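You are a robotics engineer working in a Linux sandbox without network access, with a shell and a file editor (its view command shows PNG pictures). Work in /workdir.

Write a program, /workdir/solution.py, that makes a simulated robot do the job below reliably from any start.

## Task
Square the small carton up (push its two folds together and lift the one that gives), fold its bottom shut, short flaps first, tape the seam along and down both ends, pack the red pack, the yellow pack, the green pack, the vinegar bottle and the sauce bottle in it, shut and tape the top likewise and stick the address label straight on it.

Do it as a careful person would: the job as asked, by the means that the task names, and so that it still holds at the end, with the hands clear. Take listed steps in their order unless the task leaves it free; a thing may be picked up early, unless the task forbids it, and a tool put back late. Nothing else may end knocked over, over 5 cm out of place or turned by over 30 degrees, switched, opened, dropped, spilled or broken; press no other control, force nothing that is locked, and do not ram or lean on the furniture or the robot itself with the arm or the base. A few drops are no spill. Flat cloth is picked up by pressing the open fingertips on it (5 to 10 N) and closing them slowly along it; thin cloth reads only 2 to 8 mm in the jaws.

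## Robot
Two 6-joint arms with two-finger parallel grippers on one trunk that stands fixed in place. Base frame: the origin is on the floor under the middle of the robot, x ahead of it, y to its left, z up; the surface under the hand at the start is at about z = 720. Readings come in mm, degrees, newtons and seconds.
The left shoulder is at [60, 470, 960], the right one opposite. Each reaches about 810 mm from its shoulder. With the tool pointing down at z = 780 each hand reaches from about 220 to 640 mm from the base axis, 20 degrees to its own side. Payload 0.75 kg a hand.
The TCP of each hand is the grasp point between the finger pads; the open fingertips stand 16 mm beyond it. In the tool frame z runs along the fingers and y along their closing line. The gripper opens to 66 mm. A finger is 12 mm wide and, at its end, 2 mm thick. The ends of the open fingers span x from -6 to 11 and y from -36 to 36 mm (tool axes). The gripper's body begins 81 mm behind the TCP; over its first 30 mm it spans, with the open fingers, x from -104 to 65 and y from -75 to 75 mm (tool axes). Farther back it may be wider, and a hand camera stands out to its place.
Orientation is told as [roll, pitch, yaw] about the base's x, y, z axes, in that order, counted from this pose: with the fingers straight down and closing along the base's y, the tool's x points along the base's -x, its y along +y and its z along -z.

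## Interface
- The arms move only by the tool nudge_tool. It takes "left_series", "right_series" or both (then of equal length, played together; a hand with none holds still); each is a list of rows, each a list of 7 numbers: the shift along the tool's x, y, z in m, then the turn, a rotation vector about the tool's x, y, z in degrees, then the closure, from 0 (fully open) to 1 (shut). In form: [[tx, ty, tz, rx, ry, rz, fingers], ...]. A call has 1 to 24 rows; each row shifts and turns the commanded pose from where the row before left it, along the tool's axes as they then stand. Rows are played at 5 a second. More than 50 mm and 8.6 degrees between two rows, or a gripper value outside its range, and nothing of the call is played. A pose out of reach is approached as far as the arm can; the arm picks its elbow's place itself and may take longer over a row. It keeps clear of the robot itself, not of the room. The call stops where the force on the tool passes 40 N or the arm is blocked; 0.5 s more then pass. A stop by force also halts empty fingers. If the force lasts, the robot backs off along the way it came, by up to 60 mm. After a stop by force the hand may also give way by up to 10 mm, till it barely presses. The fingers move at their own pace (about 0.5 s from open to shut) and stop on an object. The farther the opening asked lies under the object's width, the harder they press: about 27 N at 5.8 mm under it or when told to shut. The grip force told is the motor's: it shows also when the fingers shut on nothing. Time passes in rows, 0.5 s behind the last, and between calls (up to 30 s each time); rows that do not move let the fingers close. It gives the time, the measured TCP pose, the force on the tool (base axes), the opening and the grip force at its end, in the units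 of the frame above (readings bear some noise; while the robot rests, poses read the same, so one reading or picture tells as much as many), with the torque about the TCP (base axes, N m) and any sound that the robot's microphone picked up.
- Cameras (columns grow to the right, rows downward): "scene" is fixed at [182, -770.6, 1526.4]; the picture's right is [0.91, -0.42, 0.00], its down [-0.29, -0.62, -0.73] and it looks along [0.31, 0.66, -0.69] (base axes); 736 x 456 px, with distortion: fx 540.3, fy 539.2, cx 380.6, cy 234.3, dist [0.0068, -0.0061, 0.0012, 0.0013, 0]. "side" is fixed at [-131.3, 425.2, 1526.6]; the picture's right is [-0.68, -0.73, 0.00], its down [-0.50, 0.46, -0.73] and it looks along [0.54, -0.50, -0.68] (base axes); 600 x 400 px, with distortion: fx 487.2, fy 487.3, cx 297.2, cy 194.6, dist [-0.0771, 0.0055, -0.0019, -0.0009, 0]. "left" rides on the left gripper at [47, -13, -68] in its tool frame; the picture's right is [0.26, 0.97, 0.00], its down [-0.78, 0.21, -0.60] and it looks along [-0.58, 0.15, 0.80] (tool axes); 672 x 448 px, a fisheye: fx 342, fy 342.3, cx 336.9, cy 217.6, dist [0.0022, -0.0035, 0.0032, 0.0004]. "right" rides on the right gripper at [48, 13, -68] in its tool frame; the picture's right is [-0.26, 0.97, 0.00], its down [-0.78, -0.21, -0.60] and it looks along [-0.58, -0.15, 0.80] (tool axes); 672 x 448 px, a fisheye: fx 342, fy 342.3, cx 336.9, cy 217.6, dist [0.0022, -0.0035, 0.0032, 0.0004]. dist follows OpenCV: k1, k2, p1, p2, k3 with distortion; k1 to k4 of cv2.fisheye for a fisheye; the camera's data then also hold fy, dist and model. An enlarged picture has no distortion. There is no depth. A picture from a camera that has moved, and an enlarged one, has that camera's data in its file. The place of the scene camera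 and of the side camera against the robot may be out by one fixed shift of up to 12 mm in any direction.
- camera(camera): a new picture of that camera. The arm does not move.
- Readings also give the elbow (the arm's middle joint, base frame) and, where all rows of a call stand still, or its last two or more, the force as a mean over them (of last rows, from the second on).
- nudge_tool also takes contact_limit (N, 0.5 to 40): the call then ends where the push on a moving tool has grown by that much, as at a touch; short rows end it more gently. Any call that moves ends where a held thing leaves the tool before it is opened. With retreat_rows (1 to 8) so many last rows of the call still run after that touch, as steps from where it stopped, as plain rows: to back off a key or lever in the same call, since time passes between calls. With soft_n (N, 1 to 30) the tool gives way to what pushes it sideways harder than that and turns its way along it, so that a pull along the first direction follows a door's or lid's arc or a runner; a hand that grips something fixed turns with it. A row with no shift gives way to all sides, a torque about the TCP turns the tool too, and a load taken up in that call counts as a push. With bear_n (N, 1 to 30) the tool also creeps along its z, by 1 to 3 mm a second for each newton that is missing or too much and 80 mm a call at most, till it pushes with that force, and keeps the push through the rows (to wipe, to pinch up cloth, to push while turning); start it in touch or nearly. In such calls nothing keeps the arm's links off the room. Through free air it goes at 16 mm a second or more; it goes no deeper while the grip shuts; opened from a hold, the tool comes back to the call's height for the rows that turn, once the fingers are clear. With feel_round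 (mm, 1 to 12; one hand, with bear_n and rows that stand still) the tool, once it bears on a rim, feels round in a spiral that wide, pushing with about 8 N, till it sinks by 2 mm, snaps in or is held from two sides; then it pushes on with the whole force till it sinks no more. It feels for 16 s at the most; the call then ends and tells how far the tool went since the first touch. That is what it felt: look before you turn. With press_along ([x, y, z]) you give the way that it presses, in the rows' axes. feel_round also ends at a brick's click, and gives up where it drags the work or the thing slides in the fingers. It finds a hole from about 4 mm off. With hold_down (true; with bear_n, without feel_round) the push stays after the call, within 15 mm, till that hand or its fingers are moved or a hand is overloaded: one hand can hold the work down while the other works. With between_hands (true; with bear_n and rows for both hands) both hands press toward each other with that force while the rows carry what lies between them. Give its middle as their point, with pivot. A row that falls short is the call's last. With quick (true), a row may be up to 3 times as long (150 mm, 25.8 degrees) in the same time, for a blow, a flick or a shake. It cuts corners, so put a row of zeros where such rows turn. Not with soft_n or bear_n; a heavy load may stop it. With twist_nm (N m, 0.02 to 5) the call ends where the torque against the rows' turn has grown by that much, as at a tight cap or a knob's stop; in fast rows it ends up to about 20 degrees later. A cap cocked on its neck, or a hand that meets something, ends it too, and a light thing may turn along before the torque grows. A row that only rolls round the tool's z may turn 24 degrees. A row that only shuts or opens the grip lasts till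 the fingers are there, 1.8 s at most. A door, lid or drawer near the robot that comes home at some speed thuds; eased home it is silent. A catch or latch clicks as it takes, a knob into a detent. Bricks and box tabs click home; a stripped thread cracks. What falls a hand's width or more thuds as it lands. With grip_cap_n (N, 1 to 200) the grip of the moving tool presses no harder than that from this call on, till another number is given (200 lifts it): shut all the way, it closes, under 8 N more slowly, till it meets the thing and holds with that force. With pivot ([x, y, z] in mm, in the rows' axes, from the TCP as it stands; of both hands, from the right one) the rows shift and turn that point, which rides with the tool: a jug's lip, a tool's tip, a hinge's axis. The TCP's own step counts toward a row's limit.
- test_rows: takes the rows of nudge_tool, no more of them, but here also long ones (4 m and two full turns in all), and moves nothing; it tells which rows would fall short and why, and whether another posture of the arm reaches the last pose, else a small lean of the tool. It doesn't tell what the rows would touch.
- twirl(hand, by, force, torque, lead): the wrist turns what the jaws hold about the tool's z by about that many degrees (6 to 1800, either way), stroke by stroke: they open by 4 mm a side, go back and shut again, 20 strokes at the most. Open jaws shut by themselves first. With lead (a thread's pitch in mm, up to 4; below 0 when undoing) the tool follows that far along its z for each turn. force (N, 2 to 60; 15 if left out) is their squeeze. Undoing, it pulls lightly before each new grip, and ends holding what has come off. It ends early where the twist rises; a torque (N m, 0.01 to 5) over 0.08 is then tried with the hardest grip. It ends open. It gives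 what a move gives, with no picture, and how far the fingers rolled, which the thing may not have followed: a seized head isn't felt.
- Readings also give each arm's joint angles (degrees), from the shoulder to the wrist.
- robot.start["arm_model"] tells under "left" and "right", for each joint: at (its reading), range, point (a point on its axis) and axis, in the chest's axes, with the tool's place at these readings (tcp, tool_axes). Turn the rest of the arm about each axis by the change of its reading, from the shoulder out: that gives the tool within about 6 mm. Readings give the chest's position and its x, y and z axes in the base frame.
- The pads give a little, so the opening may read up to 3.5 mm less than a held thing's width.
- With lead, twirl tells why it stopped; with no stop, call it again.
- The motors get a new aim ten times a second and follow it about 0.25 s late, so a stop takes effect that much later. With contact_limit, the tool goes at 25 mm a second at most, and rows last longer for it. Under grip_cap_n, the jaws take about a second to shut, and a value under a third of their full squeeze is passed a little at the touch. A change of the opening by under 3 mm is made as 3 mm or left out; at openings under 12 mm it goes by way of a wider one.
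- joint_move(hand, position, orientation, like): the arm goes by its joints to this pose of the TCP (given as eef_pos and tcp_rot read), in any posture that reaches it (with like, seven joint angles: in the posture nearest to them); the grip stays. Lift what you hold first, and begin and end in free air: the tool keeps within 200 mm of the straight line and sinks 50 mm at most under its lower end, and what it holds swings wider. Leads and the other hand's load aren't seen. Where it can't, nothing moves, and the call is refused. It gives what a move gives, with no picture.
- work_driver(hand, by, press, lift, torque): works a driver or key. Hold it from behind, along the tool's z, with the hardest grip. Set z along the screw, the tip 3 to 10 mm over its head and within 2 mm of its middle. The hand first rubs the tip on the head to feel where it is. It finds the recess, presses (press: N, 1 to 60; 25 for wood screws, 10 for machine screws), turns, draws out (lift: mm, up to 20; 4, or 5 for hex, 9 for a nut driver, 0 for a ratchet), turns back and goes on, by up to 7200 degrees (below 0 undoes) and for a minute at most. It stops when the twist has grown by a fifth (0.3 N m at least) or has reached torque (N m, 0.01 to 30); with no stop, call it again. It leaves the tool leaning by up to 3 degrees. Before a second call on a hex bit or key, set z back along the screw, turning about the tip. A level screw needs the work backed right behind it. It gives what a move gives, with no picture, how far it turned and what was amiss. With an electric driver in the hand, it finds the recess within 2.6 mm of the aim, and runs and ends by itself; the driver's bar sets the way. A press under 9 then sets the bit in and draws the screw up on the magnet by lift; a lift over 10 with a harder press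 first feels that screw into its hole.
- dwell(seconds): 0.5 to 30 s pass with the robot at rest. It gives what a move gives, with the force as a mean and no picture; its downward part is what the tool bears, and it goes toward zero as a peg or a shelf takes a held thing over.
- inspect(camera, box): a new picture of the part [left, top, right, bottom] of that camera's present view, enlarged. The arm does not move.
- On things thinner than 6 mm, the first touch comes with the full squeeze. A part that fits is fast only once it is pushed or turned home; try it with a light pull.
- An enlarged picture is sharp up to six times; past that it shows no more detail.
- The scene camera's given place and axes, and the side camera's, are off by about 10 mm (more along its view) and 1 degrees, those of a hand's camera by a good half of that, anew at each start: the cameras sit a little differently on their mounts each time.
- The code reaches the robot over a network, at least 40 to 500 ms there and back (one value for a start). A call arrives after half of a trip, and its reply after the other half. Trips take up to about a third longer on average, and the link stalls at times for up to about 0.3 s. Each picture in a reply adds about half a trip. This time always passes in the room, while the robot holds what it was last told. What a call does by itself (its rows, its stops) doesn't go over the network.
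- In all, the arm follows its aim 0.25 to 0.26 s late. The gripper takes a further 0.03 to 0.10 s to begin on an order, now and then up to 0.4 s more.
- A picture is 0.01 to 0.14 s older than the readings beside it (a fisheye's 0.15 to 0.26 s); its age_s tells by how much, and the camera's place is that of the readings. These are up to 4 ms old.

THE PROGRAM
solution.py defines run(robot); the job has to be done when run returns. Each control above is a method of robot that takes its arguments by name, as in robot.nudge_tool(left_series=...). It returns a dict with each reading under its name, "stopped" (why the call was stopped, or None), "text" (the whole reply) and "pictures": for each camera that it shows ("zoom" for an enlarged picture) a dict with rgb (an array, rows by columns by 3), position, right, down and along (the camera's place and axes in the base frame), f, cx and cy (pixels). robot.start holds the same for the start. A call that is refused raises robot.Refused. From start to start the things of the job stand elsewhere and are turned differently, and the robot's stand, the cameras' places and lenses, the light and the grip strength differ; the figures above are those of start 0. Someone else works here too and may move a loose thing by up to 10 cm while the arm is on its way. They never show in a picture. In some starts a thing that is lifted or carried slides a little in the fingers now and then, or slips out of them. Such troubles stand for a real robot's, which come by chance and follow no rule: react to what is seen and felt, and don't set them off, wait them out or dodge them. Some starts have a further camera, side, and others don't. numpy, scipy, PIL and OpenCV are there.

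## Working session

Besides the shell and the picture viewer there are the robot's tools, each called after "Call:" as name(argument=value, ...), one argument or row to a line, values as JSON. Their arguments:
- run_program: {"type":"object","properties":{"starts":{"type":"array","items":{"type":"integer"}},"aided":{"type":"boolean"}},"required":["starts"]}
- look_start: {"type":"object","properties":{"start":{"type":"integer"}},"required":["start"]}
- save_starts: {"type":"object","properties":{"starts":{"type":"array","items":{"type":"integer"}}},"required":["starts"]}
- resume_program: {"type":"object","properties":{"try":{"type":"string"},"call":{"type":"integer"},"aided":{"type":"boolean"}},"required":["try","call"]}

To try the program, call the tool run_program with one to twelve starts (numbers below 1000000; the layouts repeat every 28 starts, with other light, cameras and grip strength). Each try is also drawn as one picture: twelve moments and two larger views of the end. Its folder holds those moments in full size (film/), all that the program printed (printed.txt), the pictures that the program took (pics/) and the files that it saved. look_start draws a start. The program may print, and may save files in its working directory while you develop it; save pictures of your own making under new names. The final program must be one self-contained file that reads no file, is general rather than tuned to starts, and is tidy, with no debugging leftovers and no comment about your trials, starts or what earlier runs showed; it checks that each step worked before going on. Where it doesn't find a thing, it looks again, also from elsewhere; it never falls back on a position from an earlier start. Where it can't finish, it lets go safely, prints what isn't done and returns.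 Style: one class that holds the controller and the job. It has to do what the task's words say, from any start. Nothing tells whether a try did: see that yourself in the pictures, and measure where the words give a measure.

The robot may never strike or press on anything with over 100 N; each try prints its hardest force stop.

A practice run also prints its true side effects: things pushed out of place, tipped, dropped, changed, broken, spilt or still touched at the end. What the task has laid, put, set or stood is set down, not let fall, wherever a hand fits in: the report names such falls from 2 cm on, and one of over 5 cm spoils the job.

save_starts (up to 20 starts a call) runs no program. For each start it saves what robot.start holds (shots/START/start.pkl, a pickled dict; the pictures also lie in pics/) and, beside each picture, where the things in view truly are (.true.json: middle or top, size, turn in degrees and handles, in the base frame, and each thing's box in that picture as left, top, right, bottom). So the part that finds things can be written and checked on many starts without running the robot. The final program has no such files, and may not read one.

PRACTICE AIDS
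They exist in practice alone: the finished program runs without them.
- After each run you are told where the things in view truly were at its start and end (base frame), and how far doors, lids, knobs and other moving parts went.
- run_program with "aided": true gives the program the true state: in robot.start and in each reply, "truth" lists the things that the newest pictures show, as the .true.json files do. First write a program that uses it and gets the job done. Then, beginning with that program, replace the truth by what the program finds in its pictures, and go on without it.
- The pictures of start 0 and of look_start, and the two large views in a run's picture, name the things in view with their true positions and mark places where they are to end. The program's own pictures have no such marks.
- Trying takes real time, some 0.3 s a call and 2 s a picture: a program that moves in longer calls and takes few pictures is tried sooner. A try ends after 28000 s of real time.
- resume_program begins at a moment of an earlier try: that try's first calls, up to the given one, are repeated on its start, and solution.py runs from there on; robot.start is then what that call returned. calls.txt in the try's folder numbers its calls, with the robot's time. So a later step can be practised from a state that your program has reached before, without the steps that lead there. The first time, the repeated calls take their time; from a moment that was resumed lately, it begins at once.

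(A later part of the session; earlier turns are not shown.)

```bash
cd /workdir; cat src/m_flaps.py src/m_hold.py; cat dv.py
```

```text
    # ------------------------------------------------------------------ folding the flaps

    @staticmethod
    def flap_touch(hinge, inward, R, tip, angle, radius):
        """Tool pose that puts a fingertip on a flap folded by an angle, that fingertip, and the way it pushes."""
        radial, normal = sin(angle) * inward + cos(angle) * Z, cos(angle) * inward - sin(angle) * Z
        return touching(hinge + radius * radial - 2 * normal, R, tip), tip, normal

    def short_touch(self, hand, angle):
        s = SIDE[hand]
        R = axes(-Z + s * X * tan(25) - s * Y * tan(8), y=-X)
        return self.flap_touch(np.array([-110 * s, 0, 64]), s * X, R, (3, 18 * s, 16), angle, 56 - angle / 45)

    def long_touch(self, hand, angle, opening=36):
        s = SIDE[hand]
        R = axes(-Z - s * Y * tan(22) + s * X * tan(32), y=s * Y)
        return self.flap_touch(np.array([-18 * s, 75 * s, 68]), -s * Y, R, (3, opening / 2, 16), angle, 59 - angle / 13)

    @staticmethod
    def straddle(hand, roll):
        """A hand across a long flap's end: one finger lies on the short flap, the other rolls over the long one."""
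        across = sin(roll) * np.array([-sin(29), 0, cos(29)]) - cos(roll) * Y
        T = touching((75, -42, 63), axes((-cos(29), 0, -sin(29)), y=across), (3, -34, 16))
        return pose(R=rot(Z, 180 * (hand == 'left'))) @ T

    def flap_strokes(self, hand):
        """The poses that a hand goes through in folding the flaps, stroke by stroke."""
        return [[pose(50 * Z) @ self.short_touch(hand, -12)[0], *(self.short_touch(hand, a)[0] for a in (-12, 45, 98))],
                [pose(90 * Z) @ self.straddle(hand, 35), *(self.straddle(hand, roll) for roll in (35, 65, 95)),
                 self.straddle(hand, 62) @ pose(-80 * Z)],
                [pose(55 * Z) @ self.long_touch(hand, 8)[0], *(self.long_touch(hand, a)[0] for a in (8, 45, 90))]]

    def fold_short_flaps(self, box):
        """Both hands crease a short flap each."""
        self.settle({h: box @ self.short_touch(h, -12)[0] for h in HANDS}, tolerance=2)
        for angle in (-4, 4, 12, 20, 28, 36, 44, 52, 60, 75, 90, 97):
            touches = {h: self.short_touch(h, angle) for h in HANDS}
            force = np.interp(angle, [0, 15, 90], [0, 6, 4])
            self.move({h: box @ t[0] for h, t in touches.items()}, rows=3,
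                      push={h: (force * box[:3, :3] @ t[2], t[1]) for h, t in touches.items()})
        self.note('short', frame=box)  # dev
        self.move({h: box @ self.short_touch(h, 45)[0] for h in HANDS}, step=10, push=dict.fromkeys(HANDS, NO_PUSH))
        self.move({h: box @ pose(52 * Z) @ self.short_touch(h, -12)[0] for h in HANDS},
                  opening=dict.fromkeys(HANDS, OPENING), free=True)

    def start_long_flaps(self, stands):
        """The hands hold the short flaps down from the ends and roll the long ones half over them."""
        self.come_down({h: pose(32 * Z) @ stands[h] @ self.straddle(h, 35) for h in HANDS}, 60, OPENING)
        self.move({h: stands[h] @ self.straddle(h, 35) for h in HANDS}, rows=7,
                  push=dict.fromkeys(HANDS, (-13 * Z, TIP)))
        for roll in (50, 62, 72, 82, 89, 95):
            inward = np.interp(roll, [50, 85], [0, 3.5])
            self.move({h: stands[h] @ self.straddle(h, roll) for h in HANDS}, rows=4,
                      push={h: (-SIDE[h] * inward * stands[h][:3, 1] - 14 * Z, TIP) for h in HANDS})
            if roll>70: self.note(('roll',roll), frame=stands['left'])  # dev

    def leave_straddle(self, stand, hand):
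        self.move({hand: stand @ self.straddle(hand, 62)}, rows=5, push={hand: (-6 * Z, TIP)})
        self.move({hand: pose(4 * Z) @ stand @ self.straddle(hand, 62)}, rows=3, push={hand: NO_PUSH})
        self.move({hand: self.wanted(hand) @ pose(-80 * Z)}, step=10)
        self.shift({hand: 50 * Z}, free=True)

    def push_long_flap(self, box, hand):
        """Pushes a long flap over; False if it jams.

        The pad also bears down along the flap, so that the box stays, but less so as it slides toward the hinge:
        there the flap would wedge between the fingers.
        """
        angle, radius, extra = 14.0, 58.0, 0.0
        for _ in range(14):
            angle = min(angle + 9, 90)
            T, tip, normal = self.long_touch(hand, angle)
            normal = box[:3, :3] @ normal
            force = np.interp(angle, [22, 48], [0, 8]) + extra
            down = min(np.interp(radius, [42, 54], [0, 0.6]), tan(90 - angle))
            self.move({hand: box @ T}, rows=3,
                      push={hand: (force * (normal + down * np.cross(SIDE[hand] * box[:3, 0], normal)), tip)})
            at = place(inv(box) @ self.tool(hand), tip)
            inward, up = 75 - SIDE[hand] * at[1], at[2] - 68
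            reached, radius = atan(inward, up) + 2, np.hypot(inward, up)
            extra = np.clip(extra + 0.7 * self.shortfall(hand, normal) @ normal, -4, 7)
            self.note(('long', round(angle), round(reached), round(extra), round(radius)), [hand], frame=box)  # dev
            if reached > 82:
                return True
            angle = min(angle, reached + 2)
        return False

    def fold_long_flap(self, box, hand):
        """Folds a long flap flat and stays on it."""
        self.come_down({hand: box @ self.long_touch(hand, 8)[0]}, 55, 36)
        for _ in range(3):
            if self.push_long_flap(box, hand):
                break
            self.move({hand: self.tool(hand)}, rows=3, push={hand: NO_PUSH}, opening={hand: 46})
            self.move({hand: box @ self.long_touch(hand, 8, 46)[0]}, rows=6)
            self.move({hand: box @ self.long_touch(hand, 8)[0]}, rows=3, opening={hand: 36})
        else:
            raise Trouble('a long flap does not fold')
        self.follow({hand: [box @ self.long_touch(hand, 90, width)[0] for width in (30, 24, 18, 12, 12)]},
                    opening={hand: [30, 24, 18, 12, 12]}, push={hand: (-17 * Z, TIP)})

    def fold_flaps(self):
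        """Folds the upper flaps, short ones first, and creases them.

        A long flap jams on short ones that have sprung back, so these are held down till it lies over them.
        Where the long flaps already lean in, the hands reach in past their edges. One hand always holds the box
        down while the other folds.
        """
        self.bring_to_station()
        box = self.hover('box', {h: pose(50 * Z) @ self.short_touch(h, -12)[0] for h in HANDS}, 36)
        folded = self.flaps[self.upper_end(), 2:].max()
        stands = {h: box @ pose(-SIDE[h] * np.clip(folded - 12, 0, 22) * Y) for h in HANDS}
        if folded < 20:
            self.fold_short_flaps(box)
        if folded < 40:
            self.start_long_flaps(stands)
        for hand in HANDS:
            if folded < 40:
                self.leave_straddle(stands[hand], hand)
            self.note('out', frame=box)  # dev
            self.fold_long_flap(box, hand)
            self.note('flat', frame=box)  # dev
        for angle, force in ((75, 5), (60, 1), (42, 0)):
            touches = {h: self.long_touch(h, angle, 12) for h in HANDS}
            self.move({h: box @ t[0] for h, t in touches.items()}, rows=4,
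                      push={h: (-force * Z, t[1]) for h, t in touches.items()})
            self.note(angle, frame=box)  # dev
        self.move({h: self.wanted(h) @ pose(-60 * Z) for h in HANDS}, free=True)
        self.note_flaps(87, 52)
        self.look_for('box', *HANDS)
        if self.flaps[self.upper_end()].min() < 35:
            raise Trouble('a flap has sprung back')

    @staticmethod
    def hold_touch(angle, u=-30):
        """The left hand with a fingertip on each long flap."""
        return touching((u, 0, 70 + 54 * cos(angle)), axes(-Z + X * tan(42), x=-X), (9, 0, 16))

    def shut_flaps(self):
        """The left hand presses both long flaps shut and stays on them. Returns the box's level frame."""
        box = self.hover('box', {'left': pose(52 * Z) @ self.hold_touch(42)}, OPENING)
        self.settle({'left': pose(12 * Z) @ box @ self.hold_touch(42)}, tolerance=2)
        for angle, force in ((50, 2), (58, 7), (66, 11), (75, 14), (85, 17), (90, 20)):
            self.move({'left': box @ self.hold_touch(angle)}, rows=3, push={'left': (-force * Z, TIP)},
                      opening={'left': min(OPENING, 150 - 108 * sin(angle))})
        self.note_flaps(90, 90)
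        return box
    # ------------------------------------------------------------------ holding things

    def seize(self, hand, name, grip, points, widths):
        """Shuts a hand on a thing. `grip` is the tool's pose in its frame; the jaws have to stop within `widths`."""
        self.drive({hand: [self.goal[hand]] * 5}, opening={hand: 0})
        self.note(('gripped', name, self.reply[hand + '_width']), [hand])  # dev
        if not widths[0] <= self.reply[hand + '_width'] <= widths[1]:
            self.drive({hand: [self.goal[hand]] * 4}, opening={hand: 36})
            raise Trouble(f'the {name} is not in the jaws')
        home = self.homes.pop(name, self.things.pop(name))
        self.taken[hand], self.held[hand] = (name, home, grip, widths[0]), place(inv(grip), points)

    def put(self, hand, spot, height):
        """Brings what a hand holds down to a spot from a height, sets it down and draws the hand up again."""
        name, _, grip, _ = self.taken[hand]
        target = spot @ grip
        self.travel({hand: pose(height * Z) @ target})
        self.settle({hand: pose(height * Z) @ target})
        self.inhand(hand)  # dev
        self.move({hand: pose(22 * Z) @ target}, step=14, free=True)
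        if self.lag(hand) > 9:
            raise Trouble(f'something is in the way of the {name}')
        self.settle({hand: pose(18 * Z) @ target})
        self.touch_down(hand)
        if self.has_lost(hand):
            raise Trouble(f'the {name} has slipped from the jaws')
        target[2, 3] = self.tool(hand)[2, 3] - 1
        self.load[hand] = NO_LOAD
        self.move({hand: target}, rows=2)
        self.note(('down', round(target[2, 3] - (spot @ grip)[2, 3])), [hand])  # dev
        self.drive({hand: [self.goal[hand]] * 4}, opening={hand: OPENING if name == 'gun' else 34})
        self.forget(hand, spot)
        self.move({hand: pose(24 * Z) @ target}, step=8)
        self.move({hand: pose(max(60, height - 90) * Z) @ target}, step=20, free=True)

    def has_lost(self, hand):
        """Whether what a hand held is gone. It is then taken to lie under the hand."""
        name, home, grip, least = self.taken[hand]
        if self.reply[hand + '_width'] >= least:
            return False
        T = self.tool(hand) @ inv(grip)
        self.forget(hand, level(*T[:2, 3], TABLE, yaw_of(home if name == 'gun' else T)))
        self.homes[name] = home
        return True

    def forget(self, hand, spot):
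        """Notes that what a hand held is now at a spot."""
        self.things[self.taken.pop(hand)[0]] = spot
        self.load[hand], self.held[hand] = NO_LOAD, np.zeros((0, 3))

    def put_back(self, hand):
        if not self.has_lost(hand):
            self.put(hand, self.taken[hand][1], 60)

    def let_go(self):
        """Ends all pushing, draws the hands back and sets down what they hold."""
        steps = [lambda: self.move({h: self.tool(h) for h in HANDS}, rows=3, push=dict.fromkeys(HANDS, NO_PUSH))]
        steps += [lambda h=h: self.draw_back(h) for h in HANDS]
        steps += [lambda h=h: self.put_back(h) for h in self.taken] + [lambda h=h: self.rest(h) for h in HANDS]
        for step in steps:
            try:
                step()
            except Exception as trouble:
                print('While letting go:', trouble)

    def draw_back(self, hand):
        """Takes a hand out of close quarters by the straight way that gives most room."""
        T, bend = self.wanted(hand), np.sign(self.goal[hand][4])
        ways = [inverse(hand, between(T, pose(far * unit(way)) @ T, 8), bend)
                for far in (70, 35) for way in (Z - T[:3, 2], Z, -T[:3, 2], Z + SIDE[hand] * Y, Z - X)]
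        ways = [way for way in ways if joint_room(way) > min(joint_room(self.goal[hand][None]), 1) - 1]
        if ways:
            rooms = [self.clearance({hand: way}, self.obstacles()).clip(max=25).sum() for way in ways]
            self.drive({hand: ways[np.argmax(rooms)]})
"""Dev harness around job.Packer (not part of the final program)."""
import sys,pickle,os,time,traceback
import numpy as np
np.set_printoptions(precision=1,suppress=True,linewidth=170)
import job
from job import *
def tolog(): sys.stdout=open('log.txt','w',buffering=1)
class Spy:
    """wraps the robot: counts calls, keeps truths"""
    def __init__(s,robot,n=0):
        s.r=robot; s.start=robot.start; s.Refused=robot.Refused; s.T={}; s.n=n; s.note(robot.start)
    def note(s,r):
        s.last=r
        for t in r.get('truth',[]): s.T[t['name']]=t
    def __getattr__(s,k):
        f=getattr(s.r,k)
        def g(**a):
            r=f(**a); s.n+=1; s.note(r)
            if r.get('stopped'): print('   STOP',s.n,r['stopped'][:140])
            for key in r:
                if 'approached' in key: print('   SHORT',s.n,key,r[key])
            return r
        return g
def lv(t,z=TABLE): return level(t['centre'][0],t['centre'][1],z,t['yaw'])
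def room(G):
    E=level(G[0,3]-213,G[1,3],TABLE,6.7); C=E@pose((392,235,0))
    return {'far side':E@pose((0,-G[1,3],0)),'card':C,'card top':C}
def world(T):
    W={'flat carton':lv(T['small carton'])@pose((75,0,0))}
    for n in PACKS+BOTTLES: W[n]=lv(T[n],726)
    W['tray']=lv(T['yellow pack'])@pose((40,0,0)); W['label']=lv(T['address label'],795); W['feeder']=lv(T['address label'])@pose((0,28,0))
    W['gun']=lv(T['red tape gun']) if 'red tape gun' in T else level(W['feeder'][0,3]+20,W['feeder'][1,3]-160,TABLE,12)
    return {**W,**room(W['gun'])}
def world_of(k,T):
    import glob
    F=[f for f in sorted(glob.glob('/workdir/runs/1*_start*/s1.pkl')+glob.glob('/workdir/runs/093_start*/s1.pkl')) if int(f.split('start')[1].split('/')[0])%28==k]
    if F: return pickle.load(open(F[-1],'rb'))['things']
    W=world(T); x=pickle.load(open('/workdir/rooms_raw.pkl','rb'))[k]['far side'][0,3]+5; y=W['gun'][1,3]
    if k==16: x=300
    W['gun']=level(x+215-.115*y,y,TABLE,12); W['far side']=level(x,0,TABLE,6.5); W['card']=W['card top']=level(x+400-.115*(y+245),y+245,TABLE,6); return W
MOCK=bool(os.environ.get('MOCK'))
TRUE={'flat carton':'small carton','box':'small carton','gun':'red tape gun','label':'address label'}
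class Dev(Packer):
    def __init__(s,robot,state=None):
        s.V=[]; s.sounds=[]; s.heard=''; s.sunk=0.; s.first=0; s.quiet=False
        Packer.__init__(s,Spy(robot))
        if state:
            d=pickle.load(open(state,'rb')); s.robot.T={**d.pop('_T'),**s.robot.T}; s.robot.n=d.pop('_n'); s.__dict__.update(d)
            if MOCK: s.robot.r.aim=dict(s.aim)
    def save(s,name):
        d={k:v for k,v in s.__dict__.items() if k not in('robot','V') and not callable(v)}; d['reply']={k:v for k,v in s.reply.items() if k not in('pictures','truth')}
        pickle.dump(dict(d,_T=s.robot.T,_n=s.robot.n),open(name+'.pkl','wb')); pickle.dump(s.V,open('views.pkl','wb'))
    def take(s,r):
        Packer.take(s,r); s.sounds+=[line for line in r['text'].split('\n') if line.startswith('heard')]
    def carton(s):
        T={t['name']:t for t in s.robot.last.get('truth',[])}; sh=lambda n:''.join(w[0] for w in n.split()[2:])
        c=T.get('small carton'); return ' '.join(f"{sh(n)}:{t['now']:.0f}" for n,t in sorted(T.items()) if 'now' in t and 'carton' in n and abs(t['now'])>.5 and sh(n)!='bw')+(f" c{[int(x) for x in c['centre']]} {c['yaw']:.0f} {c['tilt']}" if c else '')
    def note(s,tag,hands=HANDS,frame=None):
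        if MOCK: return
        F=frame if frame is not None else s.things.get('box',s.things.get('flat carton',np.eye(4))); R=F[:3,:3].T
        print('     ',s.robot.n,tag,*[f"{h[0]} e{R@(s.tool(h)-s.wanted(h))[:3,3]} F{(R@s.reply[h+'_force']).round().astype(int)}" for h in hands],'|',s.carton(),*s.sounds); s.sounds=[]
    def gunnote(s,tag,box,grip):
        if MOCK: return
        t=s.tool('right'); R=box[:3,:3].T
        print('     ',s.robot.n,*(tag if isinstance(tag,tuple) else [tag]),"roller",place(inv(box)@t@inv(grip),ROLLER),'F',(R@s.reply['right_force']).round().astype(int),'w',s.reply['right_width'],'|',s.carton()[-22:],*s.sounds); s.sounds=[]
    def view_of(s,hand,pic):
        v=Packer.view_of(s,hand,pic); v['n']=s.robot.n
        if not MOCK: s.V.append(dict({k:x for k,x in v.items() if k not in('rgb','image')},gains=s.gains[hand],things=dict(s.things),flaps=s.flaps.copy(),shear=s.shear,taken=dict(s.taken),shapes=dict(s.shapes),truth={t['name']:t for t in s.robot.last.get('truth',[])},step=s.first))
        return v
    def survey(s):
        if MOCK:
            s.swing({h:np.array(q,float) for h,q in zip(HANDS,SURVEY[-1])}); s.things=world_of(s.robot.r.k,s.robot.T)
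            s.seat={h:pose([47,-13*SIDE[h],-68],axes([-.58,.15*SIDE[h],.8],x=np.array([.26*SIDE[h],.97,0]))) for h in HANDS}; return
        s.side='side' in s.robot.start['pictures']; Packer.survey(s); print('zero',*[s.zero[h] for h in HANDS])
    def calibrate(s,V):
        n=Packer.calibrate(s,V); s.V[-len(V):]=[dict(o,**{k:v[k] for k in('pose','tool','joints')}) for o,v in zip(s.V[-len(V):],V)]; print('agreeing',n); return n
    def fit(s,name,views,guess,slack,spread=None):
        if MOCK: return guess,np.zeros(9),1.
        r=Packer.fit(s,name,views,guess,slack,spread); s.lastviews=[v['n'] for v in views]; return r
    def find(s,name,*a):
        if MOCK: s.support=1
        return True if MOCK else Packer.find(s,name,*a)
    def roll_tape(s,box,way,until=None):
        r=Packer.roll_tape(s,box,way,until)
        if MOCK: s.silence=[0]
        return MOCK or r
    def touch_down(s,*h):
        if not MOCK: return Packer.touch_down(s,*h)
        s.shift(dict.fromkeys(h,-18*Z))
    def has_lost(s,h): return False if MOCK else Packer.has_lost(s,h)
    def is_taped(s): return True if MOCK else Packer.is_taped(s)
    def tapenote(s,facing,box,way):
        if facing and way[0][0]==way[1][0]:
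            m=np.fmax.reduce(likeness(seen_at(facing,place(box,[(way[0][0],0,z) for z in range(66,-10,-4)])),'tape')); print('   tail',[v['n'] for v in facing],''.join('?' if np.isnan(x) else str(min(9,int(x*10))) for x in m))
    def adopt(s,name,T,ch,sup):
        if MOCK: return True
        old=s.things.get(name); ok=Packer.adopt(s,name,T,ch,sup); t=s.robot.T.get(TRUE.get(name,name)); out=f"   {'saw' if ok else 'MISS'} {name} {s.lastviews[-3:]} {sup:.2f} at {T[:3,3].round().astype(int)} {yaw_of(T):.0f}"
        if old is not None: out+=f" moved {(T-old)[:3,3]} {wrap(yaw_of(T)-yaw_of(old),180):.1f}"
        if t:
            c=place(T,{'box':(0,75,0),'flat carton':(-75,0,2)}.get(name,s.shapes[name][1])); out+=f" err {c-t['centre']} {0 if name in BOTTLES else wrap(yaw_of(T)-t['yaw'],180):.1f}"
        if name=='box': out+=f" sh {s.shear:.0f} {s.flaps.ravel().round().astype(int)} | {s.carton().split(' c[')[0]}"
        print(out,*s.sounds); s.sounds=[]; return ok
    def seize(s,hand,name,grip,points,widths): Packer.seize(s,hand,name,grip,points,(0,99) if MOCK else widths)
    def inhand(s,hand):
        if not MOCK and s.taken[hand][0]!='gun': s.photos(hand); print('   inhand',s.robot.n,s.reply[hand+'_width'])
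    def packed_check(s,name):
        if MOCK: return
        v=s.photos('right'); T,_,sup=s.fit(name,v,s.things[name],0,(5,5,3,0,6,4)); t=s.robot.T.get(name)
        print('   packed',name,s.robot.n,'%.2f'%sup,(inv(s.things[name])@T)[:3,3],'true',place(inv(s.frame('box')),t['centre']),t['tilt'])
    def see(s,tag,at):
        if not MOCK and tag in('hover','out','free'): s.photos('right')
        s.lab(tag,at,HANDS)
    def lab(p,tag,F,hands=('right',)):
        if MOCK: return
        if tag=='off': p.photos('right')
        t={t['name']:t for t in p.robot.last.get('truth',[])}.get('address label')
        print('     ',p.robot.n,tag,*([place(inv(F),t['centre']),'yaw',round(wrap(t['yaw']-yaw_of(F))),'tilt',t['tilt'],t['foot_top_z']] if t else []),*[f"{h[0]} e{F[:3,:3].T@(p.tool(h)-p.wanted(h))[:3,3]} w{p.reply[h+'_width']}" for h in hands],*p.sounds); p.sounds=[]
    def open_sleeve(s,st,h):
        if MOCK:
            F=s.things['flat carton']; o=s.tool; s.tool=s.wanted
            try: return Packer.open_sleeve(s,st,h)
            finally: del s.tool
        return Packer.open_sleeve(s,st,h)
    def go(s,last=99,tries=4):
        S=s.steps()
        while s.first<min(last,len(S)):
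            title,step,needs=S[s.first]; print(f'== {s.first} {title} call {s.robot.n} t {s.reply["t"]:.0f} cpu {time.process_time():.0f}'); s.save(f's{s.first}'); left=[tries]
            def counted():
                left[0]-=1
                try: step()
                except Exception as e:
                    if not isinstance(e,Trouble): traceback.print_exc(file=sys.stdout)
                    print('   at call',s.robot.n,'in',' < '.join(f.name for f in traceback.extract_tb(e.__traceback__)[:0:-1]))
                    if left[0]<=0: print('GIVEN UP',title,e); raise SystemExit
                    raise
            try: ok=s.attempt(title,counted,needs)
            except SystemExit: ok=False
            if not ok: print('FAILED',title); s.save('sx'); return
            s.first+=1
        print(f'== end call {s.robot.n} t {s.reply["t"]:.0f} cpu {time.process_time():.0f}'); s.save(f's{s.first}')
def guard(f):
    def run(robot):
        if not MOCK: tolog()
        try: f(robot)
        except Exception: traceback.print_exc(file=sys.stdout)
    return run
def fixedpix(pic,P):
    d=np.array(P,float)-pic['position']; z=d@pic['along']; return np.array([pic['cx']+pic['f']*(d@pic['right'])/z,pic['cy']+pic['f']*(d@pic['down'])/z]),z
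def zoomat(p,cam,P,r):
    if MOCK: return
    pic=p.__dict__.setdefault('cams',{}).get(cam)
    if pic is None: pic=p.cams[cam]=p.robot.camera(camera=cam)['pictures'][cam]
    (x,y),z=fixedpix(pic,P); k=r*pic['f']/z; H,W=pic['rgb'].shape[:2]
    p.robot.inspect(camera=cam,box=[int(max(0,x-k*1.3)),int(max(0,y-k)),int(min(W,x+k*1.3)),int(min(H,y+k))])
def _gunlog(s,tag):
    t={t['name']:t for t in s.robot.last.get('truth',[])}.get('red tape gun'); T=s.tool('right')
    print('      G',s.robot.n,tag,'tool',T[:3,3],'w',s.reply['right_width'],'g',s.reply['right_gripper_force'],'F',np.round(s.reply['right_force']),*([ 'gun in tool',place(inv(T),t['centre']),t['centre'],t['yaw'],t['tilt'],t.get('foot_top_z')] if t else []),*s.sounds); s.sounds=[]
def _take_gun(s):
    if MOCK: return Packer.take_gun(s)
    def take(r):
        Dev.take(s,r); _gunlog(s,'')
    s.take=take
    try: Packer.take_gun(s)
    finally: del s.take
Dev.take_gun=_take_gun
```

```bash
cd /workdir; cat /tmp/snaps.py; python3 /tmp/snaps.py 2>&1 | tail -60; cat tools/sol; cat build.py; nproc
```

```text
import re,glob,sys
for f in sorted(glob.glob('runs/10[2-8]_*/log.txt')+glob.glob('runs/11*/log.txt')):
    L=open(f).read().split('\n'); cur=None; out=[]
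    for l in L:
        if l.startswith('   grip '):
            if cur is None or cur['done']:
                cur=dict(snaps=[],done=False,sil=None,taped=[],grip=None,cut=None); out.append(cur)
            cur['grip']=re.findall(r'-?\d+\.?\d*',l)[1:]
        m=re.match(r'\s+\d+ \[([^\]]*)\] (-?\d+) roller \[([^\]]*)\]',l)
        if m and cur:
            w=[int(x) for x in m.group(1).split()]
            if 'snap' in l:
                if cur['done']: cur['cut']=cur['cut'] or (w[2],w[0])
                else: cur['snaps'].append((w[:3],m.group(3)))
        if l.startswith('silence') and cur: cur['sil']=int(l.split()[1]); cur['done']=True
        if l.startswith('taped') and cur: cur['taped'].append(l[6:])
    for c in out:
        if c['snaps'] or (c['sil'] or 0)>=85 or not c['cut'] or len(c['taped'])>1 or '-v' in sys.argv: print(f.split('/')[1],'grip',c['grip'][0],c['grip'][2],c['grip'][4],'sil',c['sil'],'cut',c['cut'],c['taped'],c['snaps'])
    tot=globals().get('tot',0)+len(out)
print(tot)
102_start1 grip 2.7 8.7 -2.9 sil None cut None ['[1.  1.  0.7]', '[1.  1.  0.9]'] [([-124, 10, 46], '-102.8   -2.8   17.6'), ([-124, 8, 38], '-109.1   -2.6   14.2'), ([-136, 116, 62], '-131.     0.9  113.2')]
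102_start11 grip -0.8 8. -1.6 sil None cut None ['[1. 1. 1.]', '[1. 1. 1.]'] [([-124, 10, 46], '-112.8   -3.4   17.8'), ([-124, 10, 46], '-109.8   -1.8   18. ')]
102_start16 grip 5.3 -2.7 1.4 sil None cut None ['[1. 1. 1.]', '[1. 1. 1.]'] [([-136, 116, 62], '-133.2   -1.5  111.1'), ([-124, 8, 38], '-106.7   -2.6   16.9'), ([-142, 14, 52], '-140.4   -1.1   13.6')]
102_start17 grip -2.9 10. -3.7 sil None cut None ['[0.6 0.  1. ]', '[0.9 0.  0. ]'] [([-116, 83, 32], '-117.9    0.9   83.6'), ([-98, 83, 37], '-102.3    1.7   69.7')]
102_start2 grip -3.7 13. -3.7 sil None cut None ['[1.  1.  0.4]'] [([-124, 10, 46], '-97.   -2.5  16.9')]
102_start21 grip -0.7 6.1 -1.5 sil None cut None ['[1. 1. 1.]', '[1. 1. 1.]', '[1.  1.  0.9]'] [([-124, 10, 46], '-111.    -1.8   20.2'), ([-124, 6, 30], '-113.7    0.6   17.7'), ([-124, 10, 46], '-109.8   -0.7   21.8'), ([-124, 8, 38], '-112.5   -2.    17.3'), ([-142, 14, 52], '-139.2    1.5   15.1')]
102_start25 grip 0.7 -8.1 2.8 sil None cut None ['[1. 1. 1.]', '[1. 1. 1.]'] [([-124, 10, 46], '-114.6   -2.1   18.2'), ([-124, 8, 38], '-114.8   -3.5    9.7'), ([-136, 116, 62], '-131.1    1.4  111.6'), ([-124, 8, 38], '-113.7   -3.3   11.8'), ([-142, 14, 52], '-136.3    0.6    9. '), ([-136, 116, 62], '-132.7    3.   112.5')]
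102_start6 grip 0.9 13.4 -3.2 sil None cut None ['[1. 1. 1.]'] [([-124, 10, 46], '-109.8   -3.1   18.6')]
102_start8 grip -0.5 11.2 -2. sil None cut None ['[1. 1. 1.]'] [([-124, 10, 46], '-109.8   -0.2   20.3')]
102_start9 grip 0.6 -6.9 2.1 sil None cut None [] []
103_start17 grip -4.3 10.4 -2.9 sil None cut None [] [([14, 83, 70], '13.3  0.3 85.3')]
107_start196 grip -0.2 11.9 -3.2 sil 60 cut (46, -124) ['[1. 1. 1.]'] [([-124, 6, 30], '-114.7    0.1   18.1')]
107_start206 grip -3.3 -20.9 0.7 sil 53 cut (46, -124) ['[1. 1. 1.]'] [([-124, 6, 30], '-112.9   -0.7   15.9')]
107_start208 grip -0.2 9.6 -2.8 sil 49 cut (46, -124) ['[1. 1. 1.]'] [([-124, 6, 30], '-120.6   -0.8   16.8')]
107_start213 grip -5.8 3.7 -9.6 sil None cut None [] []
110_start224 grip 1.7 11.3 -3.4 sil 60 cut (46, -124) ['[1. 1. 1.]'] [([-124, 6, 30], '-115.8   -0.5   16.1')]
110_start240 grip -1.1 -1.4 1.3 sil 45 cut (62, -136) ['[1.  0.4 1. ]', '[1.  0.4 1. ]'] [([-124, 55, 30], '-117.3   -0.1   55.9')]
110_start240 grip -2.3 -3.3 1.2 sil 44 cut (38, -124) ['[1.  0.4 1. ]', '[1.  0.4 1. ]'] [([-124, 55, 30], '-115.4   -0.8   57.9')]
110_start241 grip -1.3 7.5 -2.6 sil 147 cut (46, -124) [] [([-98, 83, 37], '-106.8    1.7   76.9')]
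110_start244 grip -1.4 7.2 -2.8 sil 103 cut (38, -124) [] [([97, 83, 82], '99.2  0.7 86.3')]
76
#!/bin/bash
# usage: tools/sol < body   (dev solution with header)
cd /workdir; python3 build.py; (echo "import sys; sys.path.insert(0,'/workdir')"; echo "from dv import *"; cat) > solution.py; python3 -m py_compile solution.py job.py dv.py
"""Concatenates src/ into job.py (the self-contained program)."""
import glob
mod=''.join(open(f).read() for f in sorted(glob.glob('/workdir/src/[a-l]_*.py')))
order=['control','plan','sight','find','hold','square','carry','flaps','tape','pack','label','job']
import os
meth='\n'.join(open(f'/workdir/src/m_{n}.py').read() for n in order if os.path.exists(f'/workdir/src/m_{n}.py'))
open('/workdir/job.py','w').write(mod+'\n\nclass Packer:\n    """The controller and the job."""\n\n'+meth+'\n\ndef run(robot):\n    Packer(robot).work()\n')
open('/workdir/final.py','w').write(''.join(l for l in open('/workdir/job.py') if not l.rstrip().endswith('# dev')))
2
```

```bash
cd /workdir; grep -n "heard\|firmness\|silence" src/*.py; cat tools/sub.py; cat src/m_label.py src/m_pack.py
```

```text
src/m_control.py:4:        self.heard = ''
src/m_control.py:14:        self.sunk, self.aside, self.silence, self.firmness, self.laying = 0.0, 0.0, [0.0], 1.0, None
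src/m_control.py:136:        self.heard += ''.join(line for line in reply['text'].split('\n') if line.startswith('heard'))
src/m_tape.py:33:        aside, the way is shifted. Stretches on which no tape is heard to unwind are noted.
src/m_tape.py:38:            force, gun = self.firmness * box[:3, :3] @ [stop[3], 0, stop[4]], box @ self.gun_on_box([stop])[0]
src/m_tape.py:39:            inward, self.heard = force / max(length(force), 5), ''
src/m_tape.py:51:            self.silence.append(0 if 'rip' in self.heard else self.silence[-1] + far)
src/m_tape.py:53:            if until and until in self.heard:
src/m_tape.py:87:        self.silence = [0.0]
src/m_tape.py:95:        unbroken = max(self.silence) < 85
src/m_tape.py:96:        print('silence', round(max(self.silence)))  # dev
src/m_tape.py:106:            self.firmness = 1.15
def sub(f,a,b,n=1):
    f='/workdir/'+f; s=open(f).read(); assert s.count(a)>=1,(f,a); open(f,'w').write(s.replace(a,b) if n==0 else s.replace(a,b,n))
def cut(f,a,b,new=''):
    f='/workdir/'+f; s=open(f).read(); i=s.index(a); j=s.index(b,i) if b else len(s); open(f,'w').write(s[:i]+new+s[j:])
    # ------------------------------------------------------------------ the label

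    @staticmethod
    def label_pinch(pitch, slant, side):
        """Tool pose, in the label's frame, that pinches its free end and bends it up by the pitch."""
        return pose((0, -19, 0), rot(X, -pitch)) @ touching((0, -23, 0), rot(Z, slant) @ axes(Y, x=side * X), TIP)

    def label_hold(self, at):
        """The left hand, in the box's frame, with both fingertips on the far half of a label that lies there."""
        u, w, _ = place(at, (0, 12, 0))
        return pose(w * Y) @ self.hold_touch(90, u)

    def plan_label(self):
        """The room for peeling the label off and rolling it onto the box, and how to do both.

        The first way is given in the label's frame, with the wrist's bend and the opening at which the lower
        finger passes under its end; the second in the box's, with the label's place.
        """
        box, label, blocks, best = self.frame('box'), self.things['label'], self.obstacles('label'), (-np.inf,)
        peel = pose([(0, 0, -9), (0, 0, 0), (0, -6, 16), (0, -18, 42), (0, -30, 70), (0, -36, 100)])
        roll = pose([(0, 76 - 76 * cos(a), 76 * sin(a) + 1.5 + 30 * (a > 50)) for a in (51, 50, 40, 30, 20, 10, 0)])
        for slant, side in itertools.product((0, -20, 20, -40, 40, -60, 60), (1, -1)):
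            takes, lays = [], []
            for pitch, bend in itertools.product((25, 34, 43), (1, -1)):
                way, opening = peel @ self.label_pinch(pitch, slant, side), 76 * sin(pitch) - 18 * cos(pitch) + 16
                way = np.concatenate([[way[0] @ pose(-35 * Z)], way])
                room = ease('right', label @ way, hand_points(opening, 18), blocks, bend)
                takes.append((min(room, 18) - abs(pitch - 30) / 6 + 6 * bend, room, (way, bend, opening)))
            for w, pitch in itertools.product((33, -33), (34, 42)):
                at = pose((0, w, 70), rot(Z, 90))
                way = at @ roll @ self.label_pinch(pitch, slant, side)
                way = np.concatenate([way, [way[-1] @ pose(-35 * Z)]])
                holds = box @ pose([50 * Z, 0 * Z]) @ self.label_hold(at)
                room = min(ease('right', box @ way, hand_points(32, 18), blocks) + 6,
                           2 * joint_room(inverse('left', holds)),
                           apart(inverse('left', holds), inverse('right', box @ way[-2])).min())
                lays.append((min(room, 14) - abs(pitch - 32) / 3, room, (way, at)))
            take, lay = (max(options, key=lambda option: option[0]) for options in (takes, lays))
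            room = min(take[1], lay[1])
            score = take[0] + lay[0] - abs(slant) / 10 + 3 * min(room - 4, 0)
            if score > best[0]:
                best = (score, room, take[2], lay[2])
                self.dbg=(slant,side,round(float(take[1])),round(float(lay[1])),round(take[2][2]),take[2][1])  # dev
        return best[1:]

    def make_room_for_label(self):
        """Shifts the box to where it neither bars the way to the label nor is out of the way itself."""
        box, rooms = self.things['box'], []
        places = np.r_[box[:2, 3], yaw_of(box)] + [(x, y, turn) for turn in (0, -20, -40) for y in (45, 90, 135, -45)
                                                   for x in (0, -35, 35)]
        for x, y, yaw in places:
            self.things['box'] = level(x, y, box[2, 3], yaw)
            rooms.append(min(self.plan_label()[0], 12))
        self.things['box'], order = box, np.argsort(np.negative(rooms), kind='stable')
        self.shift_box(0, places[order], np.array(rooms)[order])

    def peel_label(self, way, bend, opening):
        """Pinches the label's free end and lifts it off its feeder."""
        self.travel({'right': inverse('right', self.things['label'] @ way[0], bend)}, opening={'right': opening})
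        self.settle({'right': self.things['label'] @ way[0]})
        self.confirm('label', 'right')
        way = self.things['label'] @ way
        self.settle({'right': way[1]})
        self.move({'right': way[2]}, rows=3, opening={'right': [opening - 12, 8, 0]})
        self.move({'right': way[2]}, rows=3)
        self.lab('shut',self.things['label'])  # dev
        for T in way[3:]:
            self.move({'right': T}, step=6)
        self.lab('off',self.things['label'])  # dev
        support = self.fit('stuck label', self.photos('right'), self.things['label'], 3)[2]
        print('bed %.2f'%support); support*=type(self.robot.r).__name__!='Mock'  # dev
        if support > 0.35:
            self.move({'right': way[-1]}, rows=3, opening={'right': opening})
            raise Trouble('the label has stayed on its feeder')
        self.held['right'] = block_points((-60, 60), (-25, 25), (20, 115), 40)

    def lay_label(self, way, at):
        """Rolls the label onto the box. The left hand holds it down while the right one lets go."""
        box = self.frame('box')
        self.travel({'right': box @ way[0]})
        self.settle({'right': box @ way[0]})
        self.settle({'right': box @ way[1]})
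        self.see('hover',box@at)  # dev
        for T in way[2:-1]:
            self.move({'right': box @ T}, rows=3)
        hold = box @ self.label_hold(at)
        self.come_down({'left': pose(8 * Z) @ hold}, 30, 40)
        self.move({'left': hold}, rows=4, push={'left': (-8 * Z, TIP)})
        self.see('held',box@at)  # dev
        self.drive({'right': [self.goal['right']] * 3}, opening={'right': 12})
        self.held['right'] = np.zeros((0, 3))
        self.move({'right': box @ way[-1]}, step=5)
        self.see('out',box@at)  # dev
        self.draw_back('right')
        self.shift({'left': 30 * Z}, step=8, push={'left': NO_PUSH})
        self.rest('left')
        self.see('free',box@at)  # dev

    def press_label(self, w):
        """Dabs the label down from its middle to both ends."""
        dabs = [self.frame('box') @ touching((u, w, 70), axes(-Z + Y * tan(10), x=-X), TIP)
                for u in (0, -19, -38, -50, 19, 38, 50)]
        self.come_down({'right': pose(25 * Z) @ dabs[0]}, 30, 50)
        for T in dabs:
            self.move({'right': pose(25 * Z) @ T}, free=True)
            self.move({'right': T}, rows=4)
            self.move({'right': T}, rows=3, push={'right': (-10 * Z, TIP)})
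            self.move({'right': pose(25 * Z) @ T}, rows=3, push={'right': NO_PUSH})

    def take_label(self):
        """Takes the label with a pinch from which it can be laid."""
        self.look_for('label', 'right')
        if self.plan_label()[0] < 4:
            self.make_room_for_label()
            self.rest()
        room, take, self.laying = self.plan_label()
        print('label', self.dbg)  # dev
        if room < -2:
            raise Trouble('the label is out of reach')
        self.peel_label(*take)

    def stick_label(self):
        """Sticks the label along the box's top and makes sure that it lies there, straight."""
        self.rest()
        if not len(self.held['right']):
            self.take_label()
        self.lay_label(*self.laying)
        self.press_label(self.laying[1][1, 3])
        at, views = self.frame('box') @ self.laying[1], []
        self.see('done',at)  # dev
        for hand in ('right', 'left'):
            views += self.look(at[:3, 3], 270, {hand: 92 * SIDE[hand]}, 70)
            T, _, support = self.fit('stuck label', views, at, 9)
            print('stuck %.2f'%support,(inv(at)@T)[:3,3],round(yaw_of(inv(at)@T),1))  # dev
            if support > 0.25 and gap(T, at)[1] < 8:
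                return
        raise Trouble('the label is not seen straight on the box')
    # ------------------------------------------------------------------ packing

    def top_grip(self, name, lean, offset=0, side=1):
        """Tool pose in a thing's frame, with the fingertips on a pack's header or a bottle's cap."""
        height = self.shapes[name][0][2] + (1 if name in PACKS else 3)
        return pose((-offset, 0, height), axes(-Z - X * tan(lean), x=side * X))

    def grip_room(self, hand, name, places, grip, spare=0):
        """How well a hand fits in on a thing at these places, for each way round that it can be taken."""
        turns = pose(R=rot(Z, np.arange(0, 360, 180 if name in PACKS else 30)))
        tools = np.asarray(places)[..., None, :, :] @ turns @ grip
        farther = spare * unit(tools[..., :3, 3] - [60, 470 * SIDE[hand], 800])
        paths = np.stack([tools, pose(55 * Z + farther) @ tools], axis=-3)
        return ease(hand, paths, hand_points(36, 8), self.obstacles(name)), turns

    def plan_relay(self, name, hand, taking):
        """How well a hand can bring a thing to where the right one can take it; the grip for that; the place."""
        grips = [(self.grip_room(hand, name, self.things[name], grip, 8)[0].max(), lean, grip)
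                 for lean in (0, 15, 30, 45) for side in (1, -1) for grip in [self.top_grip(name, lean, 0, side)]]
        grips, best = [grip for grip in grips if grip[0] > 0], (-np.inf,)
        if not grips:
            return best
        spots = np.array([level(x, y, TABLE, yaw) for x in range(230, 560, 20)
                          for y in (range(-80, 190, 20) if hand == 'left' else range(-400, 130, 25))
                          for yaw in (range(0, 180, 30) if name in PACKS else (0,))])
        size = np.array(self.shapes[name][0]) / 2
        feet = place(spots, block_points((-size[0], size[0]), (-size[1], size[1]), (8, 9), 18))
        free = np.minimum(distance(feet, self.obstacles(name, 'table')) - 8, self.inland(feet).min(1) - 12)
        spots, free = spots[free > 0], free[free > 0]
        free = np.minimum(free, self.grip_room('right', name, spots, taking, 14)[0].max(1))
        spots, free = spots[free > 0], free[free > 0]
        for here, lean, grip in grips if len(spots) else ():
            there, turns = self.grip_room(hand, name, spots, grip, 8)
            score = np.minimum(np.minimum(there, free[:, None]), min(here, 24) - 0.1)
            score = score * (1 - lean / 200) + 0.02 * (np.minimum(there, 40) + free[:, None])
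            spot, turn = np.unravel_index(score.argmax(), score.shape)
            if score.max() > best[0]:
                best = (score.max(), grip, spots[spot] @ turns[turn])
        return best

    def bring_in_reach(self, name, taking):
        """Sets a thing where the right hand can take it with a grip. From afar, that takes a turn by each hand."""
        for relays_left in (3, 2, 1, 0):
            if self.grip_room('right', name, self.things[name], taking)[0].max() > 4:
                return
            best = (0,)
            for hand, then, cost in (('left', taking, 0), ('right', taking, 0), ('left', self.top_grip(name, 45), 0.7)):
                if best[0] < 10:
                    score, *way = self.plan_relay(name, hand, then)
                    best = max(best, (score * (1 - cost), hand, *way), key=lambda relay: relay[0])
            if not (best[0] and relays_left):
                break
            _, hand, grip, spot = best
            print(name, 'relay', hand, round(_), spot[:2, 3], round(yaw_of(spot)))  # dev
            self.pick(hand, name, grip)
            self.put(hand, spot, 40)
            if hand == 'left':
                self.rest(hand)
        raise Trouble(f'there is no room to hand the {name} over')

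    def pick(self, hand, name, grip):
        """Takes a thing from above and lifts it."""
        room, turns = self.grip_room(hand, name, self.things[name], grip)
        self.things[name] = self.things[name] @ turns[room.argmax()]
        thing = self.hover(name, {hand: pose(47 * Z) @ grip}, 36)
        self.settle({hand: pose(22 * Z) @ thing @ grip}, tolerance=2)
        self.settle({hand: thing @ grip})
        size, middle = np.array(self.shapes[name])
        self.seize(hand, name, grip, block_points(*np.column_stack([middle - size / 2, middle + size / 2]), 24),
                   (1.5, 9) if name in PACKS else (16, 24))
        self.shift({hand: 24 * Z}, step=6)
        self.shift({hand: 20 * Z}, step=10)

    def pack(self, name):
        """Stands a thing in the box with the right hand. The left one's camera makes sure where the box is."""
        u, w, tilt, lean, offset = STOWAGE[name]
        taking = self.top_grip(name, lean, offset)
        stowed = pose((u, w, -64 + abs(tilt) / 3), rot(Y, tilt) @ rot(Z, -90))
        self.bring_to_station()
        self.rest()
        self.bring_in_reach(name, taking)
        self.pick('right', name, taking)
        self.travel({'right': pose(222 * Z) @ self.frame('box') @ stowed @ taking})
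        lookout = self.viewpoint('left', self.things['box'][:3, 3] + 40 * Z, 350, 92, 50)
        if lookout is not None and self.route({'left': lookout}, self.obstacles()):
            self.travel({'left': lookout})
        self.confirm('box', 'left')
        self.put('right', self.frame('box') @ stowed, 222)
        self.packed_check(name)  # dev
        del self.things[name]
        self.rest()
```

```bash
cd /workdir; grep -n -E "^== (4|5|12|13) |   grip |silence|taped|Trouble|\[-116|\[-131|\[-128|\[-124" runs/110_start240/log.txt | cut -c1-190
```

```text
97:== 4 taping the bottom call 231 t 396 cpu 82
126:   grip 0.26 [-1.1  0.2 -1.4] [-0.1  1.3  0. ]
143:      319 [-116   83   32    0   -1] 5 roller [-119.9    0.5   79.4] F [ 7 -7 -6] w 21.8 | 360, -159, 864] -45 90
144:      320 [-131   70   30    0    0] 0 roller [-131.3    0.2   72.3] F [ 5 -6 -5] w 22.0 | 360, -159, 864] -45 90
145:      321 [-128   58   30    1    0] 0 roller [-128.1   -0.    59.1] F [ 5 -7 -5] w 22.0 | 360, -159, 864] -45 90
146:      322 [-124   55   30    7    0] 3 roller [-117.3   -0.1   55.9] F [-15  10  -3] w 23.2 | 360, -159, 864] -45 90 heard: snap, rip
147:      323 [-124   52   30    8    0] 4 roller [-116.3    0.2   56.4] F [-16   9  -2] w 23.6 | 360, -159, 864] -44 90
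148:      324 [-124    6   30    8    0] 6 roller [-113.3   -1.2    9.9] F [-12   4  -2] w 24.3 | 360, -159, 864] -44 90 heard: rip
149:silence 45
150:      325 [-124    8   38    7    0] 10 roller [-108.5   -0.6   13.5] F [-13   8  -4] w 25.0 | 360, -159, 864] -44 90
151:      326 [-124   10   46    7    0] 9 roller [-110.2    0.1   22.4] F [-14   6   0] w 24.8 | 360, -159, 864] -44 90
152:      327 [-124   12   52    8    0] 6 roller [-111.1    0.7   27.4] F [-15   6   1] w 24.7 | 360, -159, 864] -44 90
165:taped [1.  0.4 1. ]
169:taped [1.  0.4 1. ]
171:Trouble in taping the bottom: the tape does not lie along the seam and down both ends
190:   grip 0.25 [-2.3  0.  -3.3] [ 0.2  1.2 -0. ]
207:      438 [-116   83   32    0   -1] 3 roller [-119.     0.3   79.8] F [ 7 -7 -6] w 22.0 | 360, -160, 864] -44 90
208:      439 [-131   70   30    0    0] 0 roller [-131.1    1.2   70.8] F [ 8 -8 -6] w 22.0 | 360, -160, 864] -44 90
209:      440 [-128   58   30    1    0] 0 roller [-127.5    1.1   60.6] F [-6  4 -3] w 22.0 | 360, -160, 864] -44 90
210:      441 [-124   55   30    7    0] 4 roller [-115.4   -0.8   57.9] F [-16   9  -4] w 23.8 | 360, -160, 864] -44 90 heard: snap, rip
211:      442 [-124   52   30    8    0] 7 roller [-112.2   -1.1   57.5] F [-16   8  -4] w 24.5 | 360, -160, 864] -44 90
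212:      443 [-124    6   30    8    0] 10 roller [-108.8   -1.5   15.6] F [-9  2 -2] w 25.6 | 360, -160, 864] -44 90 heard: rip
213:silence 44
214:      444 [-124    8   38    7    0] 12 roller [-103.7   -0.3   19.9] F [-14   6  -3] w 26.6 | 360, -160, 864] -44 90 heard: snap
217:      447 [-136  116   62    0    0] 0 roller [-131.6    0.7  112.6] F [-4  5 -4] w 24.5 | 360, -160, 864] -44 90
228:taped [1.  0.4 1. ]
232:taped [1.  0.4 1. ]
234:Trouble in taping the bottom: the tape does not lie along the seam and down both ends
253:   grip 0.23 [-3.   0.  -4.3] [ 0.   1.6 -0. ]
270:      560 [-116   83   32    0   -1] 3 roller [-118.7    0.6   80.6] F [ 8 -7 -6] w 22.0 | 360, -161, 864] -44 90 heard: rip
271:      561 [-131   70   30    0    0] 0 roller [-132.7   -0.3   71.8] F [ 5 -5 -6] w 22.0 | 360, -161, 864] -44 90
272:      562 [-128   58   30    1    0] 0 roller [-128.     1.4   59.7] F [-2  1 -5] w 22.0 | 360, -161, 864] -44 90
273:      563 [-124   55   30    7    0] 3 roller [-116.2   -1.    57.8] F [-16   9  -3] w 23.6 | 360, -161, 864] -44 90 heard: rip
274:      564 [-124   52   30    8    0] 6 roller [-113.6   -1.    57.5] F [-17   8  -2] w 24.3 | 360, -161, 864] -44 90
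275:      565 [-124    6   30    8    0] 8 roller [-110.8   -1.6   18.2] F [-8  0 -2] w 25.0 | 360, -161, 864] -44 90 heard: rip
276:silence 43
277:      566 [-124    8   38    7    0] 11 roller [-106.3   -1.1   16.6] F [-14   6  -3] w 25.7 | 361, -161, 864] -44 90 heard: snap
290:taped [1. 1. 1.]
291:== 5 turning the carton upright call 596 t 1069 cpu 142
503:== 12 taping the top call 1244 t 2052 cpu 188
519:   grip 0.23 [ 2.6  0.2 -5.1] [-0.1  1.8  0. ]
536:      1296 [-116   83   32    0   -1] 3 roller [-118.7   -0.4   81. ] F [ 4 -6 -4] w 21.8 | [482, -89, 790] -41 90
537:      1297 [-131   70   30    0    0] 0 roller [-130.4    0.1   72. ] F [ 5 -5 -4] w 22.0 | [482, -89, 790] -41 90
538:      1298 [-128   58   30    1    0] 0 roller [-127.4    0.4   61.5] F [-2  0 -2] w 22.0 | [483, -89, 790] -41 90
539:      1299 [-124   55   30    7    0] 3 roller [-116.     0.1   61.3] F [-11   3  -6] w 23.6 | [483, -89, 790] -41 90 heard: rip
540:      1300 [-124   52   30    8    0] 7 roller [-111.8   -0.1   62.4] F [-10   2  -5] w 24.8 | [483, -89, 790] -41 90
541:      1301 [-124    6   30    8    0] 10 roller [-109.1   -2.2   19.7] F [-9  0 -1] w 25.6 | [483, -89, 790] -41 90 heard: rip
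542:silence 44
543:      1302 [-124    8   38    7    0] 12 roller [-104.6   -0.2   20.6] F [-12   5  -4] w 26.5 | [483, -89, 790] -41 90 heard: snap
556:taped [1. 1. 1.]
557:== 13 sticking the label on call 1337 t 2212 cpu 194
```

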